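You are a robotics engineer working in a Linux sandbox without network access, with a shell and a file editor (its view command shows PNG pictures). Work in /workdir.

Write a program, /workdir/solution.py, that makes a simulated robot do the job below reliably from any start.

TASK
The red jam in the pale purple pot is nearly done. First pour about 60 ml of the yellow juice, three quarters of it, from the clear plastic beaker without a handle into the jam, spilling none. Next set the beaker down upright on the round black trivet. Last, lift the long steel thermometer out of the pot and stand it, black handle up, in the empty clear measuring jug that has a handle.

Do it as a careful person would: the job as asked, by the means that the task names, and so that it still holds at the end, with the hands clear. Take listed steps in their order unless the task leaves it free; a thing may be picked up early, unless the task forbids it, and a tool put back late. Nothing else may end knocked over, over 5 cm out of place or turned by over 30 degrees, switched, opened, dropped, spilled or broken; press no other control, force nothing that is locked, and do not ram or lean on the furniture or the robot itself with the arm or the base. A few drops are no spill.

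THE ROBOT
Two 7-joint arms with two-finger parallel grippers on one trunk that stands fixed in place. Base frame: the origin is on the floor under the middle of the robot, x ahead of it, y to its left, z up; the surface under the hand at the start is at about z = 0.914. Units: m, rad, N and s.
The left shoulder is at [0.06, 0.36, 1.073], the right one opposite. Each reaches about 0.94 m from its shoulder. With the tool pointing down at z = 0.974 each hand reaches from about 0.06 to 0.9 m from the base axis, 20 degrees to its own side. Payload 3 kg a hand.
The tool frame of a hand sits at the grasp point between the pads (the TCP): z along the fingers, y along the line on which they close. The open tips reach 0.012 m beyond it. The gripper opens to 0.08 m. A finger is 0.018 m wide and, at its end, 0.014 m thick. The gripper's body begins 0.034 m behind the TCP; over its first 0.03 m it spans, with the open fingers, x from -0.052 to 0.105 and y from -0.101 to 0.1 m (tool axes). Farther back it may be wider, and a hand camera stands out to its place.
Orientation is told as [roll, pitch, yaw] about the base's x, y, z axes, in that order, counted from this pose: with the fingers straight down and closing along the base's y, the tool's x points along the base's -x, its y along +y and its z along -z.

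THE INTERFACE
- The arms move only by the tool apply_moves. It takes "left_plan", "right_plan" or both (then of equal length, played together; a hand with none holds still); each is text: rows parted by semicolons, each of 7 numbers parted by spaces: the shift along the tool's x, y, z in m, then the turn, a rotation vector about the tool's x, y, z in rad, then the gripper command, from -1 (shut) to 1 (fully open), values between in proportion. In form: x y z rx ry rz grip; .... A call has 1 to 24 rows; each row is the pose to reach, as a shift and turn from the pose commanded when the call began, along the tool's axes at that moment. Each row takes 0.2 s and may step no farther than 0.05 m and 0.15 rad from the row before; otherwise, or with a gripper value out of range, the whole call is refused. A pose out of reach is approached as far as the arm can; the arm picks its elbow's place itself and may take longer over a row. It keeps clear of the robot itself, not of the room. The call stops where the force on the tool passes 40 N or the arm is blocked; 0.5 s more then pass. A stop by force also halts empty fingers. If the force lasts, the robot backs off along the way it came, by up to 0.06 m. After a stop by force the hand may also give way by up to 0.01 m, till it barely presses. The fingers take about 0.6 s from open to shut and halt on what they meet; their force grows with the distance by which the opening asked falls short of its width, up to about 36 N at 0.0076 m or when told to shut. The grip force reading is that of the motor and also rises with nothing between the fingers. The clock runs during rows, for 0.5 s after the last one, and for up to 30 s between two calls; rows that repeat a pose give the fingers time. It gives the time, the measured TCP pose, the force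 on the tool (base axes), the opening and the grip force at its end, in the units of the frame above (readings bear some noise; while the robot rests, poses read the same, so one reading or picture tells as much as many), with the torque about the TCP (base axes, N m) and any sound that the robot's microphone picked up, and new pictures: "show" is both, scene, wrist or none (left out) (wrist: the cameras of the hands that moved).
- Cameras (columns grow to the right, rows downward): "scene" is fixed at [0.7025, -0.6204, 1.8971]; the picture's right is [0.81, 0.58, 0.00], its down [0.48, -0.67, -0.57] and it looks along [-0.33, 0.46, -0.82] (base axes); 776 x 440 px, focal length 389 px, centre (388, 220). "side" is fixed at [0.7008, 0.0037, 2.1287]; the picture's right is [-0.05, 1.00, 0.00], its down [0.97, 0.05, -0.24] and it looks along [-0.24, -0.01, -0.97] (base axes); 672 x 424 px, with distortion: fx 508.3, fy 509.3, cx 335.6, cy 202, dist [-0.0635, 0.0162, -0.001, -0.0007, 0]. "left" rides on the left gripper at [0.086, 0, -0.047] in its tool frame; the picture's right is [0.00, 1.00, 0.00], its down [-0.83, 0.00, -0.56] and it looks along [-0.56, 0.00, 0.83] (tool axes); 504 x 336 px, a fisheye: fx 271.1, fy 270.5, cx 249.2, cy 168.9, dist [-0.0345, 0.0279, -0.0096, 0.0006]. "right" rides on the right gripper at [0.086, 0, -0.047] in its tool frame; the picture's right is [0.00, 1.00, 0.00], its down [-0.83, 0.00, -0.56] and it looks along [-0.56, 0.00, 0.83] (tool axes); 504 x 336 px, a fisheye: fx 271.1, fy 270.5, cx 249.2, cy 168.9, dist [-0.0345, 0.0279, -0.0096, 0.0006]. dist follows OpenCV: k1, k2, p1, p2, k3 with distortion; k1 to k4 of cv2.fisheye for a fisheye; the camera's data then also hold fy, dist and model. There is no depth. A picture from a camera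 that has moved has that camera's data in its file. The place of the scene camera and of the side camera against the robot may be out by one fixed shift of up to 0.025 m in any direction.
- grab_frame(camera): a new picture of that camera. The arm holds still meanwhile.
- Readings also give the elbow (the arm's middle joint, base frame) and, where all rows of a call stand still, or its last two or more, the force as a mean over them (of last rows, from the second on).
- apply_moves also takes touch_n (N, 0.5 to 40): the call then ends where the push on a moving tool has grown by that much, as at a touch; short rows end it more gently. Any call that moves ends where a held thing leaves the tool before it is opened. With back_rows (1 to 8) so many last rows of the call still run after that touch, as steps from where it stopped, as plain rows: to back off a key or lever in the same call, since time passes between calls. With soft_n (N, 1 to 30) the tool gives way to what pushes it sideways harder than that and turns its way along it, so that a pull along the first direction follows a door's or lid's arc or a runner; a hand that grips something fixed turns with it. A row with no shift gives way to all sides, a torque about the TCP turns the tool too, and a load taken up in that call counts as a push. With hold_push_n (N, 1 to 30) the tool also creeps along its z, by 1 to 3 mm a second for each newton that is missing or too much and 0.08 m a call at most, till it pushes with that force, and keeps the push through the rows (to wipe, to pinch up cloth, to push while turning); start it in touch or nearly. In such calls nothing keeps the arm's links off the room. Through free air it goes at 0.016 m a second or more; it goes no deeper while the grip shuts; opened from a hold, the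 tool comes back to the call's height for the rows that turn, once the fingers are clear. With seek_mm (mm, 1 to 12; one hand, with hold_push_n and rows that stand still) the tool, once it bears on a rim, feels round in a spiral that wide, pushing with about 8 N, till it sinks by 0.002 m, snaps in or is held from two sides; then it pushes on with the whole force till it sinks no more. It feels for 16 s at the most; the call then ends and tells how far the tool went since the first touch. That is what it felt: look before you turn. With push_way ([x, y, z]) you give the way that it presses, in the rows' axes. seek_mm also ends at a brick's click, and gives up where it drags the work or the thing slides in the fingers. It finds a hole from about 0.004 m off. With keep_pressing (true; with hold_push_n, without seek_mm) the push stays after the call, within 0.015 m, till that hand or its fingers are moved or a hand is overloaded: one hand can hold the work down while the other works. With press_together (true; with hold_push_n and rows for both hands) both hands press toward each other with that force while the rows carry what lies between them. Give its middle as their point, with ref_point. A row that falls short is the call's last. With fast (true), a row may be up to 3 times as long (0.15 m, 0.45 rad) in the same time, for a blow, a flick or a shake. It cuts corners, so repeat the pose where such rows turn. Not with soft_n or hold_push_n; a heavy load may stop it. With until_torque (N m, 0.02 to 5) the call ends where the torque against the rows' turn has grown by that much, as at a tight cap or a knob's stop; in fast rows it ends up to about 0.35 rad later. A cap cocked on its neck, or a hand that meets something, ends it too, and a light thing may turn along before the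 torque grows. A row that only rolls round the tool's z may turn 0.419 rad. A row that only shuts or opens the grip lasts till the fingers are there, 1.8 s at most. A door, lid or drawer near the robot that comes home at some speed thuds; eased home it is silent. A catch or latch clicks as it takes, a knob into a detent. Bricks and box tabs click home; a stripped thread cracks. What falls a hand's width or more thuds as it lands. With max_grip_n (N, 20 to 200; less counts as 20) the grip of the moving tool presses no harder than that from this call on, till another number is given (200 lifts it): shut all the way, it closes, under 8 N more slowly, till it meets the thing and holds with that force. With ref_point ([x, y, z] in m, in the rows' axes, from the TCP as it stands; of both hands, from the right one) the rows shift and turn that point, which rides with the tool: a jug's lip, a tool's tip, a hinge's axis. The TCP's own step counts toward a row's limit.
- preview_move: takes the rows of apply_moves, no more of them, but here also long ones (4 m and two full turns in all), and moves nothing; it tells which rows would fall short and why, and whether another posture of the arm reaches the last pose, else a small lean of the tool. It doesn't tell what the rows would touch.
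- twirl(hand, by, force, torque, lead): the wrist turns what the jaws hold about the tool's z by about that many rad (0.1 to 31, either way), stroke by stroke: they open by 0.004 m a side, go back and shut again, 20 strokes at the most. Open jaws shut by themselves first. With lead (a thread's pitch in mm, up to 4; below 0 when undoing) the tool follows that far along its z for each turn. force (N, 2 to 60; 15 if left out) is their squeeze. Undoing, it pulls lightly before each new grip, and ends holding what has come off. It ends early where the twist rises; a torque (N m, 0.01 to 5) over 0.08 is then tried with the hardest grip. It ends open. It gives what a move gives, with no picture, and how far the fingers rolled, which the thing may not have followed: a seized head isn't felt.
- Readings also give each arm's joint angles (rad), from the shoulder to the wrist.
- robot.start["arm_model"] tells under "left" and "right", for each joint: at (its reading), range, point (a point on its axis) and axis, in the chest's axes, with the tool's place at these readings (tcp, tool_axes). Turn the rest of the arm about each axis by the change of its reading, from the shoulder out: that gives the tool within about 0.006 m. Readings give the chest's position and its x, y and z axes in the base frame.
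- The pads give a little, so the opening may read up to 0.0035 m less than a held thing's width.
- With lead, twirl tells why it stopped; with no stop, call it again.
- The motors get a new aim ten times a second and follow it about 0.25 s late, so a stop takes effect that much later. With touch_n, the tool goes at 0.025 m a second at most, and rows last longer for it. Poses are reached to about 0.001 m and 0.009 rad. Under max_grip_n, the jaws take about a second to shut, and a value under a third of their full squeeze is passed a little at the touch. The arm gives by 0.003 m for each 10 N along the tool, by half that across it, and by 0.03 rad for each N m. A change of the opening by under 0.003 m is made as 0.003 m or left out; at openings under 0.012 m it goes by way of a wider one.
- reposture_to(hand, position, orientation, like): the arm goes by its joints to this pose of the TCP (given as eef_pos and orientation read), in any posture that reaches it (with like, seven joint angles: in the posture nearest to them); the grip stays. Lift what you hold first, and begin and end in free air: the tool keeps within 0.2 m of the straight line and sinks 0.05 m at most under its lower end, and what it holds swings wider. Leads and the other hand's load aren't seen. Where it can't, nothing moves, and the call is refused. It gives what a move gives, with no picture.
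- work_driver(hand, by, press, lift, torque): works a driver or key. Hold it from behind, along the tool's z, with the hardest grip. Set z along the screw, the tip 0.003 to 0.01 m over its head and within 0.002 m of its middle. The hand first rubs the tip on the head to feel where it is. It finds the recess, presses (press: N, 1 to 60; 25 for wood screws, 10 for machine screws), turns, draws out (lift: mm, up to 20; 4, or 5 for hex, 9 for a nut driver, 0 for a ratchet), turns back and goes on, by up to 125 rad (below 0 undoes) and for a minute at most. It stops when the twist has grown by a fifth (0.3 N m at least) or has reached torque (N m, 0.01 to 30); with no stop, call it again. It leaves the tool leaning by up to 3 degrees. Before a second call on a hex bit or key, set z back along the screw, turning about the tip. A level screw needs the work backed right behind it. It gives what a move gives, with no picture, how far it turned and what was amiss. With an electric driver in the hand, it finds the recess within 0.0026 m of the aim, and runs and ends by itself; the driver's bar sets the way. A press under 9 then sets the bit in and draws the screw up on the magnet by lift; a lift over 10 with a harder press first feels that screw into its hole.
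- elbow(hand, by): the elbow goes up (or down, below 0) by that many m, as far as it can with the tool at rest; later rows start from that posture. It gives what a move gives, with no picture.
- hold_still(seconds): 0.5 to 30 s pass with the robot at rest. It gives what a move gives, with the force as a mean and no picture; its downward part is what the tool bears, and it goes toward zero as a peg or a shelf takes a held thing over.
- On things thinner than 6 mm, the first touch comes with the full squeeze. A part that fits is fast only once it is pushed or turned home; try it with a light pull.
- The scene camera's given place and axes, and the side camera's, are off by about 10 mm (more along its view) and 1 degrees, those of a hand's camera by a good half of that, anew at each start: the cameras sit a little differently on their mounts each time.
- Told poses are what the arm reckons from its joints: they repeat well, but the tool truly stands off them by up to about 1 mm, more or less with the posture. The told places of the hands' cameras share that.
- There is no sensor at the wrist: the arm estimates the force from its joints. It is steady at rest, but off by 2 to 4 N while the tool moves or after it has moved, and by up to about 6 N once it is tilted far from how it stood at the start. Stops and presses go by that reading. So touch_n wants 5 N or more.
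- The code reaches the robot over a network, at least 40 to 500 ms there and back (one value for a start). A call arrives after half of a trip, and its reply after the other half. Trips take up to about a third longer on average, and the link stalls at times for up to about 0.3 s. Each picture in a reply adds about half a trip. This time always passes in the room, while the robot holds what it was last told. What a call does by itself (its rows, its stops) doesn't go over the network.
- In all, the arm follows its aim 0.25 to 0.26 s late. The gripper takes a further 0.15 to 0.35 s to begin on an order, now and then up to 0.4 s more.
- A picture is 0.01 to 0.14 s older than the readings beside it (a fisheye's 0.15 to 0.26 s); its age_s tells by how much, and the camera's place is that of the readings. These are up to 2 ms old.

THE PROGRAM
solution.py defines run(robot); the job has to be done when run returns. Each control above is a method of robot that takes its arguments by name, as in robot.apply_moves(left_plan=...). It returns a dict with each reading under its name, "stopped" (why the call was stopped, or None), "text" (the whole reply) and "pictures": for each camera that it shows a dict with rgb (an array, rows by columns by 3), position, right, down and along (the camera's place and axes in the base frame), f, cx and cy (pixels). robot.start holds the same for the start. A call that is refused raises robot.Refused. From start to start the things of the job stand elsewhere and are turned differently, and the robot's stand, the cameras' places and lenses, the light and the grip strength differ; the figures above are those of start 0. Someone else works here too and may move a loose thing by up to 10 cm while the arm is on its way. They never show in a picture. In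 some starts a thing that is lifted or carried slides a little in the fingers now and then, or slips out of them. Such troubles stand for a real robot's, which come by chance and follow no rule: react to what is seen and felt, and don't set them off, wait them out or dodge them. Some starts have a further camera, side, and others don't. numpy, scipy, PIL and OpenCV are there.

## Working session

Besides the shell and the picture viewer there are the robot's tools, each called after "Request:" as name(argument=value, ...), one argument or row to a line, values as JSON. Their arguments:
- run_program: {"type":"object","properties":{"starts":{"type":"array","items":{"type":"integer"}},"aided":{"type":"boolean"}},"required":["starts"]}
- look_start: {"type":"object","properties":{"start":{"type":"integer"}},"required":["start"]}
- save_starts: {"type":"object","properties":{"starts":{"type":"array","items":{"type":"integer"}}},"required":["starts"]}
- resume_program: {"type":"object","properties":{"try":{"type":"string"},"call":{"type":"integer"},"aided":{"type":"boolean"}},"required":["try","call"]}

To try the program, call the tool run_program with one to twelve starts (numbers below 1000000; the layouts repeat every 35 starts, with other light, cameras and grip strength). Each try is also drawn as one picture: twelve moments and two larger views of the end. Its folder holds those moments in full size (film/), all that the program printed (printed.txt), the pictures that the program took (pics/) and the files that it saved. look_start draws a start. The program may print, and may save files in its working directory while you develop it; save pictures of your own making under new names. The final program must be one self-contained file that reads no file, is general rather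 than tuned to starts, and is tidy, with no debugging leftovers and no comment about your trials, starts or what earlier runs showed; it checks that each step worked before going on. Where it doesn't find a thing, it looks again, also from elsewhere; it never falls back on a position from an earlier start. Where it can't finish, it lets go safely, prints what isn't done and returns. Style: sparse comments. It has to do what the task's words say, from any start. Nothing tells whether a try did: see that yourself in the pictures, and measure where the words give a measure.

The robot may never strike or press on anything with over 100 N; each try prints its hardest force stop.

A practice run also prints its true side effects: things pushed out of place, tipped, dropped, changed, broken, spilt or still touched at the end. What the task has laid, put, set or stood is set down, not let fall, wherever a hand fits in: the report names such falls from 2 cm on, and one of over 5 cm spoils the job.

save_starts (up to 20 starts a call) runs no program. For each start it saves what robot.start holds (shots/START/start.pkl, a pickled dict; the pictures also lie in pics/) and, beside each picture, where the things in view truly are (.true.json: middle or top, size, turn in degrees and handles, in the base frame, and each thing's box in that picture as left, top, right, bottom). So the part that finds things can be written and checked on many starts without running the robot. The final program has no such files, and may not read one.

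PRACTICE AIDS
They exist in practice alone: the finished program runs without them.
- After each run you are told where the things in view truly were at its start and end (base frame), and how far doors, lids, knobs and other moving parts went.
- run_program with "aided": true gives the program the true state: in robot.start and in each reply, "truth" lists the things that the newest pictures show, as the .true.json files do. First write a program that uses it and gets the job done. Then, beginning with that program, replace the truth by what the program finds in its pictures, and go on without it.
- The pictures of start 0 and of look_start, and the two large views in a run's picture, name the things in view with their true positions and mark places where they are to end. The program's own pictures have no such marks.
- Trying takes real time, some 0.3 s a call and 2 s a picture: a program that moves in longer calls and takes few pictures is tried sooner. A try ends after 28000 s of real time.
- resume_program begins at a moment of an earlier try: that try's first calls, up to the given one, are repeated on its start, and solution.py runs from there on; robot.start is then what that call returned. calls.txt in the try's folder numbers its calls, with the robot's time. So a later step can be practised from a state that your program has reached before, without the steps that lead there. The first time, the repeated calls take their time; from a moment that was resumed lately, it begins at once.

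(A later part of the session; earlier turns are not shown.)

Request:
run_program(
  starts=[140,141,0,146,147,148,149,150],
  aided=true,
)

```text
start 140: the program ran to its end; ended at 184 s after 120 calls; force stops 0; side effects: none; picture: runs/015_start140/film.png
truly, at the start (base frame, m): measuring beaker middle [0.409, 0.172, 0.965], turned -84.0 degrees; jam pot middle [0.549, -0.129, 0.975], turned 3.0 degrees; trivet top [0.448, 0.469, 0.932], turned -57.0 degrees; jam thermometer middle [0.586, 0.004, 1.08], turned -16.0 degrees; measuring jug top [0.501, -0.487, 0.918], turned -166.0 degrees; dotted spatula middle [0.448, -0.166, 1.015], turned 111.0 degrees; thermometer clip middle [0.59, 0.004, 1.024], turned to -7.7 degrees (shut -19.0, open 25.0); jar lid middle [0.795, 0.18, 0.994], turned -80.0 degrees; capped canning jar middle [0.795, 0.18, 0.956], turned -80.0 degrees; open canning jar middle [0.795, 0.28, 0.956], turned -60.0 degrees; trivet middle [0.448, 0.469, 0.923], turned -57.0 degrees
truly, at the end (base frame, m): measuring beaker middle [0.448, 0.469, 0.983], turned -151.0 degrees; jam pot middle [0.549, -0.129, 0.975], turned 3.0 degrees; trivet top [0.448, 0.469, 0.932], turned -57.0 degrees; jam thermometer middle [0.487, -0.538, 1.057], turned 160.0 degrees; measuring jug top [0.501, -0.487, 0.918], turned -166.0 degrees; measuring jug middle [0.487, -0.491, 0.986], turned -166.0 degrees; strawberry middle [0.65, -0.415, 0.929], turned 111.0 degrees; strawberry middle [0.66, -0.32, 0.929], turned -90.0 degrees; bruised strawberry middle [0.71, -0.457, 0.927], turned -113.0 degrees; strawberry middle [0.7, -0.37, 0.93], turned -23.0 degrees; dotted spatula middle [0.449, -0.166, 1.015], turned 111.0 degrees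; dish cloth middle [0.695, -0.57, 0.917], its own corners [[0.616, -0.496, 0.915], [0.616, -0.503, 0.917], [0.62, -0.502, 0.918], [0.624, -0.499, 0.92]], 26% lying open; strawberry middle [0.75, -0.405, 0.93], turned 178.0 degrees; strawberry middle [0.74, -0.336, 0.927], turned 46.0 degrees; trivet middle [0.448, 0.469, 0.923], turned -57.0 degrees
truly, parts that move: thermometer clip turns from -19 (shut) to 25 (open) degrees: -7.7 at the start, -7.7 to -7.7 on the way, -7.7 at the end; dial turns from 0 (shut) to 355 (open) degrees: 0 at the start, 0 to 0 on the way, 0 at the end; drawer cabinet top drawer slides from 0 (shut) to 400 (open) mm: 0 at the start, 0 to 0 on the way, 0 at the end; front right burner knob turns from 0 (shut) to 165 (open) degrees: 0 at the start, 0 to 0 on the way, 0 at the end; back right burner knob turns from 0 (shut) to 165 (open) degrees: 0 at the start, 0 to 0 on the way, 0 at the end
p0.59(2); b0.35(2); t0.69(2); j0.36(1); p0.64(1); clip 72 2.4; b0.42(2); b0.50(3); b0.28(2); w4.5 t57
; p0.27(2); ml 79.8 0.88 z1 s-1; ml 20.4 0.70 z1 s3; poured 59.5 t85
; t0.54(1); ml 20.4 0.74 z-1 s6; down True 2; b0.50(0); t0.75(2); j0.70(1); p0.34(2); clip 74 2.6; loop [0.9 0.9]; loop [0.7]; w38.4 t151; SLID [5 1 1]; j0.43(2); down True -2; lean 31; end t 184

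start 141: the program ran to its end; ended at 231 s after 160 calls; force stops 0; side effects: thermometer is still touched; picture: runs/015_start141/film.png
truly, at the start (base frame, m): measuring beaker middle [0.42, 0.203, 0.965], turned 87.0 degrees; jam pot middle [0.43, -0.078, 0.975], turned -7.0 degrees; trivet top [0.381, 0.389, 0.932], turned 33.0 degrees; jam thermometer middle [0.491, 0.047, 1.08], turned -27.0 degrees; measuring jug top [0.429, -0.484, 0.918], turned -145.0 degrees; thermometer clip middle [0.495, 0.046, 1.024], turned to -7.7 degrees (shut -19.0, open 25.0); dotted spatula middle [0.324, -0.096, 1.015], turned 100.0 degrees; jar lid middle [0.745, 0.13, 0.994], turned -80.0 degrees; trivet middle [0.381, 0.389, 0.923], turned 33.0 degrees; capped canning jar middle [0.745, 0.13, 0.956], turned -80.0 degrees; open canning jar middle [0.745, 0.23, 0.956], turned -60.0 degrees
truly, at the end (base frame, m): measuring beaker middle [0.381, 0.386, 0.983], turned 37.0 degrees; jam pot middle [0.43, -0.078, 0.975], turned -7.0 degrees; trivet top [0.381, 0.389, 0.932], turned 33.0 degrees; jam thermometer middle [0.205, -0.117, 1.245], turned -130.0 degrees; measuring jug top [0.429, -0.484, 0.918], turned -145.0 degrees; thermometer clip middle [0.196, -0.116, 1.19], turned to -19.0 degrees (shut -19.0, open 25.0); dotted spatula middle [0.325, -0.096, 1.015], turned 101.0 degrees; trivet middle [0.381, 0.389, 0.923], turned 33.0 degrees; canning pot lid middle [0.603, 0.838, 1.225], turned -76.0 degrees
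truly, parts that move: thermometer clip turns from -19 (shut) to 25 (open) degrees: -7.7 at the start, -19 to -7.7 on the way, -19 at the end; drawer cabinet top drawer slides from 0 (shut) to 400 (open) mm: 0 at the start, 0 to 0 on the way, 0 at the end; dial turns from 0 (shut) to 355 (open) degrees: 0 at the start, 0 to 0 on the way, 0 at the end; front right burner knob turns from 0 (shut) to 165 (open) degrees: 0 at the start, 0 to 0 on the way, 0 at the end; back right burner knob turns from 0 (shut) to 165 (open) degrees: 0 at the start, 0 to 0 on the way, 0 at the end
p0.54(1); b0.43(2); t0.65(1); j0.40(0); p0.54(1); clip 62 3.4; b0.40(1); b0.46(1); b0.31(1); w4.5 t66
; p0.31(1); ml 79.8 0.82 z-1 s-1; ml 19.9 0.83 z-2 s0; poured 59.9 t95
; t0.44(1); ml 20.0 0.70 z-4 s1; down True 4; b0.42(3); t0.66(0); j0.73(1); p0.34(1); clip 62 2.2; loop [0.9 0.7]; loop [0.6]; w38.4 t163; j0.31(1); j0.31(3); j0.28(3); j0.28(3); j0.37(3); j0.31(4); j0.31(4); j0.30(2); j0.31(2); j0.37(1); j0.30(1); j0.30(2); j0.22(197); j0.28(116); j0.28(2); j0.29(2); j0.34(1); j0.32(1); j0.32(0); j0.18(325); j0.33(3); j0.30(4); j0.30(4); j0.28(5); j0.27(5); Not done: standing the thermometer in the jug (the jug wasn't found).
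lean 13; end t 231

start 0: the program ran to its end; ended at 178 s after 124 calls; force stops 0; side effects: spilled 4 ml, and the words allow no drop; picture: runs/015_start0/film.png
truly, at the start (base frame, m): measuring beaker middle [0.409, 0.172, 0.965], turned -84.0 degrees; jam pot middle [0.549, -0.129, 0.975], turned 3.0 degrees; trivet top [0.448, 0.469, 0.932], turned -57.0 degrees; jam thermometer middle [0.586, 0.004, 1.08], turned -16.0 degrees; measuring jug top [0.501, -0.487, 0.918], turned -166.0 degrees; dotted spatula middle [0.448, -0.166, 1.015], turned 111.0 degrees; thermometer clip middle [0.59, 0.004, 1.024], turned to -7.7 degrees (shut -19.0, open 25.0)
truly, at the end (base frame, m): measuring beaker middle [0.448, 0.469, 0.983], turned -167.0 degrees; jam pot middle [0.549, -0.129, 0.975], turned 3.0 degrees; trivet top [0.448, 0.469, 0.932], turned -57.0 degrees; jam thermometer middle [0.506, -0.54, 1.057], turned -179.0 degrees; measuring jug top [0.501, -0.487, 0.918], turned -166.0 degrees; measuring jug middle [0.487, -0.491, 0.986], turned -166.0 degrees; strawberry middle [0.65, -0.415, 0.929], turned 111.0 degrees; strawberry middle [0.66, -0.32, 0.929], turned -90.0 degrees; bruised strawberry middle [0.71, -0.457, 0.927], turned -113.0 degrees; strawberry middle [0.7, -0.37, 0.93], turned -23.0 degrees; dotted spatula middle [0.449, -0.166, 1.015], turned 111.0 degrees; dish cloth middle [0.695, -0.57, 0.917], its own corners [[0.616, -0.496, 0.915], [0.616, -0.503, 0.917], [0.62, -0.502, 0.918], [0.624, -0.499, 0.92]], 26% lying open; strawberry middle [0.75, -0.405, 0.93], turned 178.0 degrees; strawberry middle [0.74, -0.336, 0.927], turned 46.0 degrees; trivet middle [0.448, 0.469, 0.923], turned -57.0 degrees
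truly, parts that move: thermometer clip turns from -19 (shut) to 25 (open) degrees: -7.7 at the start, -7.7 to -7.7 on the way, -7.7 at the end; dial turns from 0 (shut) to 355 (open) degrees: 0 at the start, 0 to 0 on the way, 0 at the end; drawer cabinet top drawer slides from 0 (shut) to 400 (open) mm: 0 at the start, 0 to 0 on the way, 0 at the end; front right burner knob turns from 0 (shut) to 165 (open) degrees: 0 at the start, 0 to 0 on the way, 0 at the end; back right burner knob turns from 0 (shut) to 165 (open) degrees: 0 at the start, 0 to 0 on the way, 0 at the end; kitchen scale tare button slides from 0 (shut) to 2 (open) mm: -0 at the start, -0 to -0 on the way, -0 at the end
p0.57(1); b0.35(1); t0.68(1); j0.36(1); p0.63(1); clip 71 2.2; b0.40(1); b0.52(1); b0.32(1); w4.5 t53
; SLID [1 0 9]; p0.30(1); ml 74.7 0.79 z10 s0; ml 74.6 0.68 z9 s0; ml 75.0 0.56 z10 s0; ml 17.4 0.71 z10 s0; poured 57.3 t85
; t0.57(2); ml 17.2 0.56 z8 s-2; down True 2; b0.46(3); t0.72(2); j0.67(2); p0.32(1); clip 73 2.7; loop [0.9 0.9]; loop [0.7]; w38.0 t146; SLID [ 8  1 -1]; j0.40(2); down True -6; lean 31; end t 178

start 146: the program ran to its end; ended at 235 s after 128 calls; force stops 0; side effects: none; picture: runs/015_start146/film.png
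truly, at the start (base frame, m): measuring beaker middle [0.408, 0.283, 0.965], turned 21.0 degrees; jam pot middle [0.456, -0.013, 0.975], turned -28.0 degrees; trivet top [0.397, 0.519, 0.932], turned 93.0 degrees; jam thermometer middle [0.557, 0.082, 1.08], turned -48.0 degrees; measuring jug top [0.448, -0.472, 0.918], turned 102.0 degrees; dotted spatula middle [0.351, 0.008, 1.015], turned 79.0 degrees; thermometer clip middle [0.561, 0.08, 1.024], turned to -7.7 degrees (shut -19.0, open 25.0); jar lid middle [0.745, 0.23, 0.994], turned -80.0 degrees; strawberry middle [0.61, -0.27, 0.929], turned -90.0 degrees; strawberry middle [0.65, -0.32, 0.93], turned -23.0 degrees; strawberry middle [0.6, -0.365, 0.929], turned 111.0 degrees; capped canning jar middle [0.745, 0.23, 0.956], turned -80.0 degrees; open canning jar middle [0.745, 0.33, 0.956], turned -60.0 degrees; measuring jug middle [0.445, -0.458, 0.986], turned 102.0 degrees; strawberry middle [0.69, -0.286, 0.927], turned 46.0 degrees
truly, at the end (base frame, m): measuring beaker middle [0.392, 0.519, 0.983], turned 30.0 degrees; jam pot middle [0.456, -0.013, 0.975], turned -28.0 degrees; trivet top [0.397, 0.519, 0.932], turned 93.0 degrees; jam thermometer middle [0.442, -0.531, 1.055], turned 160.0 degrees; measuring jug top [0.448, -0.472, 0.918], turned 102.0 degrees; thermometer clip middle [0.443, -0.505, 1.007], turned to -19.0 degrees (shut -19.0, open 25.0); measuring jug middle [0.445, -0.458, 0.986], turned 102.0 degrees; strawberry middle [0.6, -0.365, 0.929], turned 111.0 degrees; bruised strawberry middle [0.659, -0.407, 0.927], turned -113.0 degrees; strawberry middle [0.61, -0.27, 0.929], turned -90.0 degrees; strawberry middle [0.65, -0.32, 0.93], turned -23.0 degrees; dish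 cloth middle [0.645, -0.52, 0.917], its own corners [[0.566, -0.446, 0.915], [0.566, -0.453, 0.917], [0.57, -0.452, 0.918], [0.574, -0.449, 0.92]], 26% lying open; strawberry middle [0.7, -0.355, 0.93], turned 178.0 degrees; strawberry middle [0.69, -0.286, 0.927], turned 46.0 degrees; trivet middle [0.397, 0.519, 0.923], turned 93.0 degrees; kitchen scale tare button middle [0.579, -0.75, 0.933], slid to -0.0 (shut 0.0, open 0.002)
truly, parts that move: thermometer clip turns from -19 (shut) to 25 (open) degrees: -7.7 at the start, -19 to -7.7 on the way, -19 at the end; dial turns from 0 (shut) to 355 (open) degrees: 0 at the start, 0 to 0 on the way, 0 at the end; front right burner knob turns from 0 (shut) to 165 (open) degrees: 0 at the start, 0 to 0 on the way, 0 at the end; back right burner knob turns from 0 (shut) to 165 (open) degrees: 0 at the start, 0 to 0 on the way, 0 at the end; kitchen scale tare button slides from 0 (shut) to 2 (open) mm: -0 at the start, -0 to -0 on the way, -0 at the end
p0.56(2); b0.41(2); t0.72(3); j0.40(1); p0.55(1); clip 41 2.7; b0.40(4); b0.47(3); b0.28(4); w4.3 t75
; p0.24(3); ml 83.1 0.73 z1 s-1; ml 24.4 0.73 z1 s-1; ml 17.4 0.71 z1 s-1; poured 65.7 t120
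; t0.54(4); ml 17.3 0.45 z2 s-4; ml 17.3 0.47 z3 s-5; ml 17.3 0.44 z2 s-5; down True -1; b0.40(3); t0.68(4); j0.68(2); p0.33(2); clip 42 2.4; loop [0.8 0.9]; loop [0.7]; w38.4 t201; j0.37(2); down True 0; lean 33; end t 234

start 147: the program ran to its end; ended at 193 s after 118 calls; force stops 0; side effects: none; picture: runs/015_start147/film.png
truly, at the start (base frame, m): measuring beaker middle [0.509, 0.196, 0.965], turned -109.0 degrees; jam pot middle [0.403, -0.078, 0.975], turned -87.0 degrees; trivet top [0.423, 0.408, 0.932], turned 3.0 degrees; jam thermometer middle [0.536, -0.116, 1.08], turned -107.0 degrees; measuring jug top [0.422, -0.557, 0.918], turned 2.0 degrees; thermometer clip middle [0.536, -0.12, 1.024], turned to -7.7 degrees (shut -19.0, open 25.0); dotted spatula middle [0.367, 0.023, 1.015], turned 20.0 degrees; strawberry middle [0.61, -0.32, 0.929], turned -90.0 degrees
truly, at the end (base frame, m): measuring beaker middle [0.423, 0.407, 0.983], turned -164.0 degrees; jam pot middle [0.403, -0.078, 0.975], turned -87.0 degrees; trivet top [0.423, 0.408, 0.932], turned 3.0 degrees; jam thermometer middle [0.419, -0.61, 1.057], turned 173.0 degrees; measuring jug middle [0.437, -0.556, 0.986], turned 2.0 degrees; strawberry middle [0.6, -0.415, 0.929], turned 111.0 degrees; dish cloth middle [0.645, -0.57, 0.917], its own corners [[0.566, -0.496, 0.915], [0.566, -0.503, 0.917], [0.57, -0.502, 0.918], [0.574, -0.499, 0.92]], 26% lying open; bruised strawberry middle [0.659, -0.457, 0.927], turned -113.0 degrees; strawberry middle [0.61, -0.32, 0.929], turned -90.0 degrees; strawberry middle [0.65, -0.37, 0.93], turned -23.0 degrees; strawberry middle [0.7, -0.405, 0.93], turned 178.0 degrees; kitchen scale tare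 button middle [0.579, -0.8, 0.933], slid to -0.0 (shut 0.0, open 0.002); strawberry middle [0.69, -0.336, 0.927], turned 46.0 degrees; trivet middle [0.423, 0.408, 0.923], turned 3.0 degrees; kitchen scale middle [0.665, -0.745, 0.923], turned -90.0 degrees
truly, parts that move: thermometer clip turns from -19 (shut) to 25 (open) degrees: -7.7 at the start, -19 to -7.7 on the way, -19 at the end; dial turns from 0 (shut) to 355 (open) degrees: 0 at the start, 0 to 0 on the way, 0 at the end; drawer cabinet top drawer slides from 0 (shut) to 400 (open) mm: 0 at the start, 0 to 0 on the way, 0 at the end; front right burner knob turns from 0 (shut) to 165 (open) degrees: 0 at the start, 0 to 0 on the way, 0 at the end; kitchen scale tare button slides from 0 (shut) to 2 (open) mm: -0 at the start, -0 to -0 on the way, -0 at the end
p0.54(1); b0.33(0); t0.66(2); j0.35(1); p0.54(1); clip -16 3.6; b0.43(1); b0.37(2); b0.24(2); w4.4 t66
; p0.29(1); ml 79.3 0.61 z0 s0; ml 16.9 0.68 z1 s0; poured 62.4 t94
; t0.47(1); ml 17.0 0.62 z-2 s3; down True 2; b0.42(2); t0.64(1); j0.71(1); p0.32(2); clip -16 2.5; loop [0.7 0.9]; loop [0.6]; w38.4 t163; SLID [ 6  2 -1]; j0.49(1); down True -5; lean 31; end t 193

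start 148: the program ran to its end; ended at 199 s after 118 calls; force stops 0; side effects: none; picture: runs/015_start148/film.png
truly, at the start (base frame, m): measuring beaker middle [0.4, 0.19, 0.965], turned -90.0 degrees; jam pot middle [0.48, -0.08, 0.975], turned -90.0 degrees; trivet top [0.38, 0.408, 0.932], turned 150.0 degrees; jam thermometer middle [0.611, -0.124, 1.08], turned -109.0 degrees; measuring jug top [0.474, -0.461, 0.918], turned -82.0 degrees; thermometer clip middle [0.611, -0.128, 1.024], turned to -7.7 degrees (shut -19.0, open 25.0); dotted spatula middle [0.449, 0.022, 1.015], turned 18.0 degrees; jar lid middle [0.745, 0.18, 0.994], turned -80.0 degrees; measuring jug middle [0.476, -0.476, 0.986], turned -82.0 degrees; strawberry middle [0.61, -0.32, 0.929], turned -90.0 degrees; strawberry middle [0.65, -0.37, 0.93], turned -23.0 degrees; strawberry middle [0.6, -0.415, 0.929], turned 111.0 degrees; strawberry middle [0.69, -0.336, 0.927], turned 46.0 degrees; capped canning jar middle [0.745, 0.18, 0.956], turned -80.0 degrees; dial middle [0.755, 0.065, 0.962], turned to 0.0 degrees (shut 0.0, open 355.0); open canning jar middle [0.745, 0.28, 0.956], turned -60.0 degrees
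truly, at the end (base frame, m): measuring beaker middle [0.38, 0.406, 0.983], turned 146.0 degrees; jam pot middle [0.48, -0.08, 0.975], turned -90.0 degrees; trivet top [0.38, 0.408, 0.932], turned 150.0 degrees; jam thermometer middle [0.475, -0.514, 1.057], turned 176.0 degrees; measuring jug top [0.474, -0.461, 0.918], turned -82.0 degrees; measuring jug middle [0.476, -0.476, 0.986], turned -82.0 degrees; strawberry middle [0.6, -0.415, 0.929], turned 111.0 degrees; strawberry middle [0.61, -0.32, 0.929], turned -90.0 degrees; strawberry middle [0.65, -0.37, 0.93], turned -23.0 degrees; bruised strawberry middle [0.659, -0.457, 0.927], turned -113.0 degrees; strawberry middle [0.7, -0.405, 0.93], turned 178.0 degrees; strawberry middle [0.69, -0.336, 0.927], turned 46.0 degrees; dish cloth middle [0.645, -0.57, 0.917], its own corners [[0.566, -0.496, 0.915], [0.566, -0.503, 0.917], [0.57, -0.502, 0.918], [0.574, -0.499, 0.92]], 26% lying open; trivet middle [0.38, 0.408, 0.923], turned 150.0 degrees
truly, parts that move: thermometer clip turns from -19 (shut) to 25 (open) degrees: -7.7 at the start, -19 to -7.7 on the way, -19 at the end; dial turns from 0 (shut) to 355 (open) degrees: 0 at the start, 0 to 0 on the way, 0 at the end; drawer cabinet top drawer slides from 0 (shut) to 400 (open) mm: 0 at the start, 0 to 0 on the way, 0 at the end; front right burner knob turns from 0 (shut) to 165 (open) degrees: 0 at the start, 0 to 0 on the way, 0 at the end; kitchen scale tare button slides from 0 (shut) to 2 (open) mm: -0 at the start, -0 to -0 on the way, -0 at the end
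p0.49(1); b0.41(1); t0.64(1); j0.39(1); p0.51(1); clip -21 2.0; b0.45(2); b0.36(2); b0.22(2); w4.7 t67
; p0.24(2); ml 82.3 0.67 z1 s-1; ml 19.7 0.76 z1 s-1; poured 62.6 t98
; t0.43(1); ml 19.7 0.62 z-2 s1; down True 2; b0.51(1); t0.62(1); j0.65(1); p0.30(1); clip -19 2.5; loop [0.7 0.8]; loop [0.7]; w38.4 t167; j0.37(0); down True 2; lean 31; end t 198

start 149: the program ran to its end; ended at 185 s after 120 calls; force stops 0; side effects: spatula was pushed out of place; picture: runs/015_start149/film.png
truly, at the start (base frame, m): measuring beaker middle [0.333, 0.227, 0.965], turned -11.0 degrees; jam pot middle [0.497, -0.023, 0.975], turned 7.0 degrees; trivet top [0.418, 0.457, 0.932], turned -100.0 degrees; jam thermometer middle [0.525, 0.113, 1.08], turned -13.0 degrees; measuring jug top [0.402, -0.544, 0.918], turned -175.0 degrees; thermometer clip middle [0.529, 0.113, 1.024], turned to -7.7 degrees (shut -19.0, open 25.0); jar lid middle [0.745, 0.23, 0.994], turned -80.0 degrees; capped canning jar middle [0.745, 0.23, 0.956], turned -80.0 degrees; open canning jar middle [0.745, 0.33, 0.956], turned -60.0 degrees; dotted spatula middle [0.399, -0.066, 1.015], turned 114.0 degrees; dial middle [0.755, 0.115, 0.962], turned to 0.0 degrees (shut 0.0, open 355.0); kitchen timer middle [0.755, 0.115, 0.931], turned -100.0 degrees; spoon rest middle [0.675, 0.45, 0.928], turned -6.0 degrees; ladle middle [0.845, 0.39, 0.958], turned -87.0 degrees; trivet middle [0.418, 0.457, 0.923], turned -100.0 degrees
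truly, at the end (base frame, m): measuring beaker middle [0.418, 0.451, 0.983], turned -9.0 degrees; jam pot middle [0.497, -0.023, 0.975], turned 7.0 degrees; trivet top [0.418, 0.457, 0.932], turned -100.0 degrees; jam thermometer middle [0.398, -0.597, 1.057], turned 172.0 degrees; measuring jug top [0.402, -0.544, 0.918], turned -175.0 degrees; measuring jug middle [0.388, -0.545, 0.986], turned -175.0 degrees; strawberry middle [0.6, -0.365, 0.929], turned 111.0 degrees; dish cloth middle [0.645, -0.52, 0.917], its own corners [[0.566, -0.446, 0.915], [0.566, -0.453, 0.917], [0.57, -0.452, 0.918], [0.574, -0.449, 0.92]], 26% lying open; bruised strawberry middle [0.66, -0.407, 0.927], turned -113.0 degrees; kitchen scale tare button middle [0.579, -0.75, 0.933], slid to -0.0 (shut 0.0, open 0.002); strawberry middle [0.65, -0.32, 0.93], turned -23.0 degrees; strawberry middle [0.61, -0.27, 0.929], turned -90.0 degrees; trivet middle [0.418, 0.457, 0.923], turned -100.0 degrees; strawberry middle [0.7, -0.355, 0.93], turned 178.0 degrees; kitchen scale middle [0.665, -0.695, 0.923], turned -90.0 degrees; strawberry middle [0.69, -0.286, 0.927], turned 46.0 degrees
truly, parts that move: thermometer clip turns from -19 (shut) to 25 (open) degrees: -7.7 at the start, -7.9 to -7.7 on the way, -7.9 at the end; dial turns from 0 (shut) to 355 (open) degrees: 0 at the start, 0 to 0 on the way, 0 at the end; front right burner knob turns from 0 (shut) to 165 (open) degrees: 0 at the start, 0 to 0 on the way, 0 at the end; kitchen scale tare button slides from 0 (shut) to 2 (open) mm: -0 at the start, -0 to -0 on the way, -0 at the end
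p0.61(0); b0.37(2); t0.70(1); j0.39(1); p0.62(0); clip 76 2.2; b0.36(1); b0.33(3); b0.21(1); w3.9 t59
; p0.25(2); ml 79.4 0.86 z-2 s0; ml 21.2 0.79 z-3 s0; poured 58.3 t86
; t0.51(1); ml 21.2 0.59 z-2 s1; down True 3; b0.42(2); t0.51(1); j0.69(1); p0.33(2); clip 77 2.5; loop [0.9 0.8]; loop [0.7]; w38.7 t151; j0.46(1); down True -2; lean 30; end t 185

start 150: the program ran to its end; ended at 210 s after 130 calls; force stops 0; side effects: none; picture: runs/015_start150/film.png
truly, at the start (base frame, m): measuring beaker middle [0.616, 0.269, 0.965], turned 79.0 degrees; jam pot middle [0.415, 0.011, 0.975], turned -86.0 degrees; trivet top [0.393, 0.563, 0.932], turned 166.0 degrees; jam thermometer middle [0.549, -0.025, 1.08], turned -106.0 degrees; measuring jug top [0.356, -0.363, 0.918], turned 56.0 degrees; thermometer clip middle [0.549, -0.029, 1.024], turned to -7.7 degrees (shut -19.0, open 25.0); dotted spatula middle [0.377, 0.111, 1.015], turned 21.0 degrees; jar lid middle [0.745, 0.23, 0.994], turned -80.0 degrees; measuring jug middle [0.364, -0.351, 0.986], turned 56.0 degrees; open canning jar middle [0.745, 0.33, 0.956], turned -60.0 degrees; strawberry middle [0.61, -0.27, 0.929], turned -90.0 degrees; capped canning jar middle [0.745, 0.23, 0.956], turned -80.0 degrees; spoon rest middle [0.675, 0.45, 0.928], turned -6.0 degrees
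truly, at the end (base frame, m): measuring beaker middle [0.393, 0.563, 0.983], turned -7.0 degrees; jam pot middle [0.415, 0.011, 0.975], turned -86.0 degrees; trivet top [0.393, 0.563, 0.932], turned 166.0 degrees; jam thermometer middle [0.366, -0.417, 1.057], turned -171.0 degrees; measuring jug top [0.356, -0.363, 0.918], turned 56.0 degrees; measuring jug middle [0.364, -0.351, 0.986], turned 56.0 degrees; strawberry middle [0.6, -0.365, 0.929], turned 111.0 degrees; strawberry middle [0.61, -0.27, 0.929], turned -90.0 degrees; strawberry middle [0.65, -0.32, 0.93], turned -23.0 degrees; bruised strawberry middle [0.659, -0.407, 0.927], turned -113.0 degrees; trivet middle [0.393, 0.563, 0.923], turned 166.0 degrees; strawberry middle [0.69, -0.286, 0.927], turned 46.0 degrees; strawberry middle [0.7, -0.355, 0.93], turned 178.0 degrees; dish cloth middle [0.645, -0.52, 0.917], its own corners [[0.566, -0.446, 0.915], [0.566, -0.453, 0.917], [0.57, -0.452, 0.918], [0.574, -0.449, 0.92]], 26% lying open
truly, parts that move: thermometer clip turns from -19 (shut) to 25 (open) degrees: -7.7 at the start, -19 to -7.7 on the way, -19 at the end; dial turns from 0 (shut) to 355 (open) degrees: 0 at the start, 0 to 0 on the way, 0 at the end; front right burner knob turns from 0 (shut) to 165 (open) degrees: 0 at the start, 0 to 0 on the way, 0 at the end; back right burner knob turns from 0 (shut) to 165 (open) degrees: 0 at the start, 0 to 0 on the way, 0 at the end
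p0.50(1); b0.25(1); t0.58(0); j0.24(1); p0.54(1); clip -15 2.5; b0.43(2); b0.32(2); b0.25(1); w3.8 t68
; p0.27(3); ml 80.8 0.70 z1 s-1; ml 20.1 0.64 z1 s-1; poured 60.6 t96
; t0.54(1); ml 20.2 0.55 z-1 s0; down True 1; b0.48(2); t0.62(1); j0.60(1); p0.33(2); clip -15 2.4; loop [0.7 0.9]; loop [0.7]; w38.4 t165; j0.31(0); j0.30(0); j0.31(1); j0.32(1); j0.37(0); j0.42(0); down True -0; lean 31; end t 209
```

```bash
cd /workdir && wc -l parts/*.py && cat mklib.sh build_dev.sh
```

```text
   81 parts/a_base.py
  124 parts/b_view.py
   85 parts/base0.py
  139 parts/c_find.py
   93 parts/c_fit.py
   74 parts/c_juice.py
   11 parts/consts.py
  270 parts/d_motion.py
  326 parts/e_job.py
   33 parts/exp1.py
   61 parts/exp2.py
   15 parts/exp3.py
   44 parts/exp4.py
   92 parts/fit0.py
   78 parts/harness.py
   14 parts/hook_rest.py
  300 parts/job_aided.py
   56 parts/kin0.py
  129 parts/vis0.py
 2025 total
cat parts/a_base.py parts/consts.py parts/b_view.py parts/c_fit.py parts/c_juice.py parts/c_find.py parts/d_motion.py > lib.py
sh mklib.sh; cat lib.py parts/e_job.py parts/harness.py $1 > solution.py
```

```bash
cd /workdir && cat parts/e_job.py
```

```text
def pinched(sign):
    """The beaker's pose in the tool frame when the fingers pinch its wall; its x points to them."""
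    slant = turn([0, np.arctan(BEAKER_FLARE), 0])
    R = slant @ np.array([[0.0, sign, 0.0], [sign, 0.0, 0.0], [0.0, 0.0, -1.0]])
    return inverse((np.array([PINCH_RADIUS, 0, PINCH_HEIGHT]), R))


def tipped(lip, way, lean):
    """The beaker's pose when it leans that way with its lip at, or while nothing flows above, the given point."""
    axes = turn(UP * (way + np.pi)) @ turn([0, -lean, 0])
    lift = BEAKER_HEIGHT * max(np.cos(lean + 6 * DEG) - np.cos(72 * DEG), 0)
    return lip + UP * lift - axes @ [-beaker_radius(BEAKER_HEIGHT), 0, BEAKER_HEIGHT], axes


def from_above(height, distance):
    return lambda place: [[view_pose(place + UP * height, distance, yaw, 86)] for yaw in range(-150, 151, 30)]


BEAKER_BALLS = np.array([(*p, 0.009) for h in (0.008, 0.094) for p in ring(UP * h, beaker_radius(h) - 0.004, 8)]
                        + [(0, 0, h, 0.038) for h in (0.038, 0.064)])
THERMOMETER_BALLS = np.array([(a, 0.004, h, 0.014) for a in (-0.016, 0.016) for h in np.linspace(-0.152, 0.06, 9)])


class Job:
    def __init__(self, robot):
        room = self.room = Room()
        self.left, self.right = Arm(robot, "left", room), Arm(robot, "right", room)
        self.left.other, self.right.other = self.right, self.left
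        self.pot = Round(room, "pot", POT_CIRCLES, POT_REACH, POT_HEIGHT, 0.22)
        self.beaker = Round(room, "beaker", beaker_circles(JUICE_ML), 0.045, BEAKER_HEIGHT, 0.2)
        self.trivet = Round(room, "trivet", TRIVET_CIRCLES, TRIVET_RADIUS, TRIVET_HEIGHT, 0.25)
        self.jug = Round(room, "jug", JUG_CIRCLES, JUG_REACH, JUG_HEIGHT, 0.33)
        self.thermometer, self.juice, self.start = None, JUICE_ML, None

    def survey(self):
        room, views = self.room, {"left": [], "right": []}
        room.level = TOP + 0.336
        for arm in (self.left, self.right):
            arm.go(np.array([min(arm.p[0], 0.45), arm.p[1], 1.34]))
        outer = [(0.42, 0.48, 1.31, 0, 76), (0.42, 0.46, 1.31, -75, 50)]
        inner = [(0.45, 0.14, 1.33, 0, 72), (0.42, 0.2, 1.33, 60, 62)]
        for arm, stops in ((self.left, outer[::-1]), (self.right, inner + outer), (self.left, inner)):
            for x, y, z, yaw, dip in stops:
                arm.travel([[(np.array([x, arm.sign * y, z]), view_pose(np.zeros(3), 0, arm.sign * yaw, dip)[1])]])
                views[arm.side].append(arm.look())
        for arm in (self.left, self.right):
            arm.fix = find_mount(views[arm.side])
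        views = views["left"] + views["right"]
        room.edge = find_edge(views)
        for thing in (self.pot, self.beaker, self.trivet, self.jug):
            thing.put(thing.search(views)[0])
        if not self.note_pot(views):
            self.find_pot(self.right)
        room.level = TOP

    def note_pot(self, views):
        """Finds the pot and what stands in it."""
        if not self.pot.find(views, self.pot.place, LAST_ROW):
            return False
        pose, score = find_clipped(views, self.pot.place)
        self.room.rods["spatula"] = (*find_spatula(views, self.pot.place), 0.02)
        if score > 0.6:
            self.note_thermometer(pose)
        return score > 0.6

    def note_thermometer(self, pose):
        self.thermometer = middle, F = pose
        self.room.rods["thermometer"] = (middle - 0.06 * F[:, 2], middle + 0.145 * F[:, 2], 0.036)

    def find_pot(self, arm):
        for yaws in ((0, 60), (-60, 120), (30, -30)):
            views = []
            for yaw in yaws:
                arm.travel([[view_pose(self.pot.place + UP * 0.12, d, arm.sign * -yaw + off, dip)]
                            for d in (0.42, 0.48) for off in (0, -20, 20) for dip in (60, 75)])
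                views.append(arm.look())
            if self.note_pot(views) or self.pot.find(views) and self.note_pot(views):
                return
        raise Trouble("the pot with the thermometer wasn't found")

    def sight(self, arm, thing, poses, lowest=FINGER_ROW, **travel):
        """Goes to one of poses(place) and finds the thing from there; follows it if it stands elsewhere."""
        guess = thing.place
        others = list(ring(guess, 0.1, 4)) + [np.array([self.room.edge + x, arm.sign * y, thing.level])
                                              for x in (0.12, 0.25) for y in (0.2, 0.4, 0.58)]
        for _ in range(14):
            try:
                i = arm.travel(poses(guess), **travel)
                views = [arm.look()]
            except NoWay:
                views = []
            if views and (thing.find(views, guess, lowest) or thing.find(views, None, lowest)):
                if apart(thing.place, guess) < 0.012:
                    return i, guess
                guess = thing.place
            elif others:
                guess = others.pop(0)
            else:
                break
        raise Trouble("the %s wasn't found" % thing.name)

    def take_beaker(self):
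        arm, beaker = self.left, self.beaker
        beaker.circles, held = beaker_circles(self.juice), pinched(arm.sign)
        ways = np.arange(0, 360, 15) * DEG
        for _ in range(5):
            arm.jaws(PINCH_GAP)
            self.sight(arm, beaker, from_above(0.03, 0.25))
            if apart(beaker.place, self.trivet.place) < TRIVET_RADIUS and beaker.level == TOP:
                beaker.level = TOP + TRIVET_HEIGHT
                beaker.put(at_height(beaker.place, beaker.level))
            grasps = [chained((beaker.place, turn(UP * way)), inverse(held)) for way in ways]
            options = [[(p - 0.06 * R[:, 2], R), (p, R), (p + UP * 0.06, R)] for p, R in grasps]
            above, grasp, lifted = options[arm.travel(options, 0.3 * np.maximum(np.cos(ways), 0), near=("beaker",))]
            if not beaker.stays([arm.look()], 0.006):
                continue
            if arm.go(*grasp, step=0.005, touch_n=8) and beaker.stays([arm.look()], 0.008):
                arm.jaws(0)
                if 0.001 < arm.width < 0.009:
                    arm.hold(held, BEAKER_BALLS)
                    del self.room.drums["beaker"]
                    arm.go(*lifted, step=0.012)
                    return
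                arm.jaws(PINCH_GAP)
            arm.go(*above, step=0.015)
        raise Trouble("the beaker couldn't be grasped")

    def read_juice(self, doubt, view=None):
        """Measures the juice in the held beaker, and notes how the beaker lies in the fingers."""
        arm, readings = self.left, []
        for _ in range(3):
            ml, held, share = gauge(view or arm.look(1.0), (arm.at, arm.axes), pinched(arm.sign), self.juice, doubt)
            view = None
            if share > 0.4:
                readings.append(ml)
                arm.hold(held, BEAKER_BALLS)
                if share > 0.5 and abs(ml - self.juice) < 4:
                    break
        if readings:
            self.juice = np.median(readings)

    def over_pot(self):
        """Brings the beaker, leaning but not yet pouring, over the jam. Gives the point for its lip and the way it leans."""
        arm, pot = self.left, self.pot
        for _ in range(4):
            towards = bearing(arm.chain.point[0] - pot.place)
            plans = [(shift + UP * h, way) for way in np.arange(0, 360, 15) * DEG
                     for shift in [np.zeros(3), *ring(np.zeros(3), 0.035, 6)] for h in (0.06, 0.085, 0.12)]
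            costs = [4 * p[2] + 4 * np.hypot(*p[:2]) + 0.1 * (1 - np.cos(way - towards)) for p, way in plans]
            rim = pot.place + UP * POT_HEIGHT
            options = [[arm.carrying(*tipped(rim + p, way, lean * DEG)) for lean in (45, 65, 85)] for p, way in plans]
            p, way = plans[arm.travel(options, costs, step=0.03, keep=90)]
            views = [arm.look(), arm.other.look()]
            if pot.stays(views, 0.012):
                return rim + p, way
            if not self.note_pot(views):
                self.find_pot(arm.other)
        raise Trouble("the pot doesn't stay in its place")

    def pour(self):
        arm = self.left
        if not arm.held:
            self.take_beaker()
        lip, way = self.over_pot()

        def tip(start, end, spin):
            if not arm.follow([arm.carrying(*tipped(lip, way, lean)) for lean in np.linspace(start, end, 7)], 0.03, spin):
                raise Trouble("the beaker couldn't be tipped")

        self.read_juice(20)
        if self.start is None:
            self.start = self.juice
        keep = self.start * (1 - POUR_SHARE)
        lean, bias, spare = 45 * DEG, 0.0, 1
        for _ in range(5):
            if self.juice < keep + 3:
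                break
            first, last = tip_angle(self.juice) + bias - 3 * DEG, tip_angle(keep + spare) + bias
            tip(lean, first, 0.06)
            tip(first, last, 0.015)
            self.juice, lean = keep + spare, 52 * DEG
            arm.rest(2.5)
            tip(last, lean, 0.06)
            self.read_juice(20)
            bias, spare = np.clip(last - tip_angle(self.juice), -5 * DEG, 5 * DEG), 0
        if abs(self.juice - keep) > 8:
            raise Trouble("%.0f ml were poured" % (self.start - self.juice))

    def lower(self, arm, pose, slack):
        """Lowers the held thing to the pose till it bears on something; tells whether it did so at about that height."""
        arm.go(*raised(pose, slack), step=0.01, touch_n=8)
        for push in (5, 7):
            if arm.go(*raised(pose, -0.01), step=0.002, touch_n=push):
                return False
            if arm.at[2] - pose[0][2] < 0.005:
                break
        return arm.at[2] - pose[0][2] < slack

    def uprights(self, place, height):
        poses = [self.left.carrying(place + UP * height, turn(UP * way)) for way in np.arange(0, 360, 20) * DEG]
        return [[raised(pose, 0.07), raised(pose, 0.012)] for pose in poses]

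    def leave_beaker(self, place):
        arm = self.left
        arm.release(PINCH_GAP)
        arm.go(arm.p - 0.07 * arm.R[:, 2], step=0.015)
        self.beaker.level, self.beaker.circles = place[2], beaker_circles(self.juice)
        self.beaker.put(place)

    def set_beaker_down(self):
        arm, beaker, trivet = self.left, self.beaker, self.trivet
        for _ in range(4):
            if not arm.held:
                self.take_beaker()
            i, place = self.sight(arm, trivet, lambda p: self.uprights(p, TRIVET_HEIGHT), LAST_ROW, step=0.03, near=("trivet",))
            self.read_juice(1)
            above, near = self.uprights(trivet.place, TRIVET_HEIGHT)[i]
            if not self.lower(arm, raised(near, -0.012), 0.025):
                arm.go(*above, step=0.015)
                continue
            self.leave_beaker(trivet.place + UP * TRIVET_HEIGHT)
            self.sight(arm, beaker, from_above(0.03, 0.25))
            if trivet.find([arm.look()], trivet.place) and apart(beaker.place, trivet.place) < 0.04:
                arm.travel([[(np.array([0.36, 0.5, 1.33]), DOWN)]])
                return
        raise Trouble("the beaker doesn't stand on the trivet")

    def inspect_thermometer(self):
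        """Looks at the thermometer on the rim from two sides and fits its handle."""
        arm, views = self.right, []
        middle, F = self.thermometer
        angles = [(yaw, dip) for yaw in range(-120, 121, 15) for dip in (30, 45, 60)]
        for side in (-30, 30):
            costs = [abs(wrap(2 * ((yaw - side) * DEG - bearing(F[:, 1])))) + 0.01 * abs(dip - 40) for yaw, dip in angles]
            arm.travel([[view_pose(middle + 0.1 * F[:, 2], 0.24, *angle)] for angle in angles], costs, keep=30)
            views.append(arm.look())
        if not self.note_pot(views):
            self.find_pot(arm)
            return False
        pose, shares = fit_handle(views, self.thermometer, (8, 5, 3, 2))
        self.note_thermometer(pose)
        return min(shares) > 0.3 and max(shares) > 0.5

    def take_thermometer(self):
        arm = self.right
        slants = [(slant * DEG, way) for slant in (50, 60, 70, 80) for way in (1, -1)]
        for _ in range(5):
            arm.jaws(0.08)
            if not self.inspect_thermometer():
                continue
            middle, F = self.thermometer
            _, out, up = F.T
            options = []
            for slant, way in slants:
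                x, z = up * np.sin(slant) + way * out * np.cos(slant), way * out * np.sin(slant) - up * np.cos(slant)
                p, R = middle + GRIP_HEIGHT * up - 0.002 * z, np.stack([x, np.cross(z, x), z], 1)
                options.append([(p - 0.06 * z, R), (p, R), (p + 0.055 * up, R),
                                (at_height(p - 0.09 * out, TOP + 0.431), turn(np.cross(up, UP)) @ R)])
            costs = [0.23 * abs(slant - 60 * DEG) + 0.1 * (way < 0) for slant, way in slants]
            before, grasp, unclipped, lifted = options[arm.travel(options, costs, near=("thermometer",))]
            pose, shares = fit_handle([arm.look()], self.thermometer, (8, 5, 3, 2))
            if shares[0] < 0.3 or np.linalg.norm(pose[0] - middle + GRIP_HEIGHT * (pose[1][:, 2] - up)) > 0.007:
                continue
            if arm.go(*grasp, step=0.005, touch_n=7):
                arm.jaws(0)
                if 0.03 < arm.width < 0.046:
                    arm.hold(chained(inverse(grasp), self.thermometer), THERMOMETER_BALLS)
                    if arm.go(*unclipped, step=0.008) and arm.go(*lifted, step=0.025):
                        del self.room.rods["thermometer"]
                        return
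                    raise Trouble("the thermometer doesn't come out of the pot")
                arm.jaws(0.08)
            arm.go(*before, step=0.01)
        raise Trouble("the thermometer couldn't be grasped")

    def hanging(self, foot, yaw, lean):
        """The hand's pose with the thermometer's foot there and its handle leaning away from the hand, towards yaw."""
        away = np.sign(self.right.held[1][2, 1])
        axes = turn(UP * (yaw - away * np.pi / 2)) @ turn([-away * lean, 0, 0])
        return self.right.carrying(foot + FOOT_DEPTH * axes[:, 2], axes)

    def facing_jug(self, place):
        """Poses with the thermometer in the hand from which the camera sees the jug past it."""
        options = []
        for yaw in np.arange(0, 360, 20) * DEG:
            for lean in (28 * DEG, 15 * DEG):
                R = self.hanging(place, yaw, lean)[1]
                ray = R @ CAMERA_AXES @ [0, -0.2, 1]
                options.append([(place + UP * 0.07 + ray * 0.47 / ray[2] - R @ CAMERA_AT, R)])
        return options

    def stand_thermometer(self):
        arm, jug = self.right, self.jug
        if not arm.held:
            self.sight(arm, jug, from_above(0.07, 0.3))
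            self.take_thermometer()
        yaws = np.arange(0, 360, 15) * DEG
        for shift in (0, 0, 0.025, -0.025):
            self.sight(arm, jug, self.facing_jug, 190, step=0.03)
            options = [[self.hanging(jug.place + UP * (JUG_FLOOR + height) + (shift + ahead) * heading(yaw), yaw, lean * DEG)
                        for height, ahead, lean in ((JUG_HEIGHT + 0.04, 0, 0), (0.1, 0, 0), (0.035, 0.005, 11))] for yaw in yaws]
            above, inside, leaning = options[arm.travel(options, 0.5 * np.abs(np.cos(yaws)), step=0.03, near=("jug",))]
            down = raised(leaning, -0.035)
            if arm.go(*inside, step=0.005, touch_n=7) and arm.go(*leaning, step=0.015) and self.lower(arm, down, 0.028):
                arm.release(0.05)
                arm.go(*raised(down, -0.005), step=0.005)
                arm.jaws(0.08)
                arm.go(arm.p - 0.1 * unit(arm.R[:, 2] * [1, 1, 0]), step=0.01)
                self.room.drums["thermometer"] = (jug.place + UP * 0.34, 0.1)
                return
            arm.follow([inside, above] if arm.p[2] < inside[0][2] else [above], 0.015)
        raise Trouble("the thermometer couldn't be lowered into the jug")


def run(robot):
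    job = Job(robot)
    steps = [("finding the things", job.survey), ("pouring the juice", job.pour),
             ("setting the beaker on the trivet", job.set_beaker_down), ("standing the thermometer in the jug", job.stand_thermometer)]
    for k, (name, step) in enumerate(steps):
        try:
            step()
        except (Trouble, Slipped) as trouble:
            print("Not done: %s (%s)." % (", ".join(s[0] for s in steps[k:]), trouble))
            return
```

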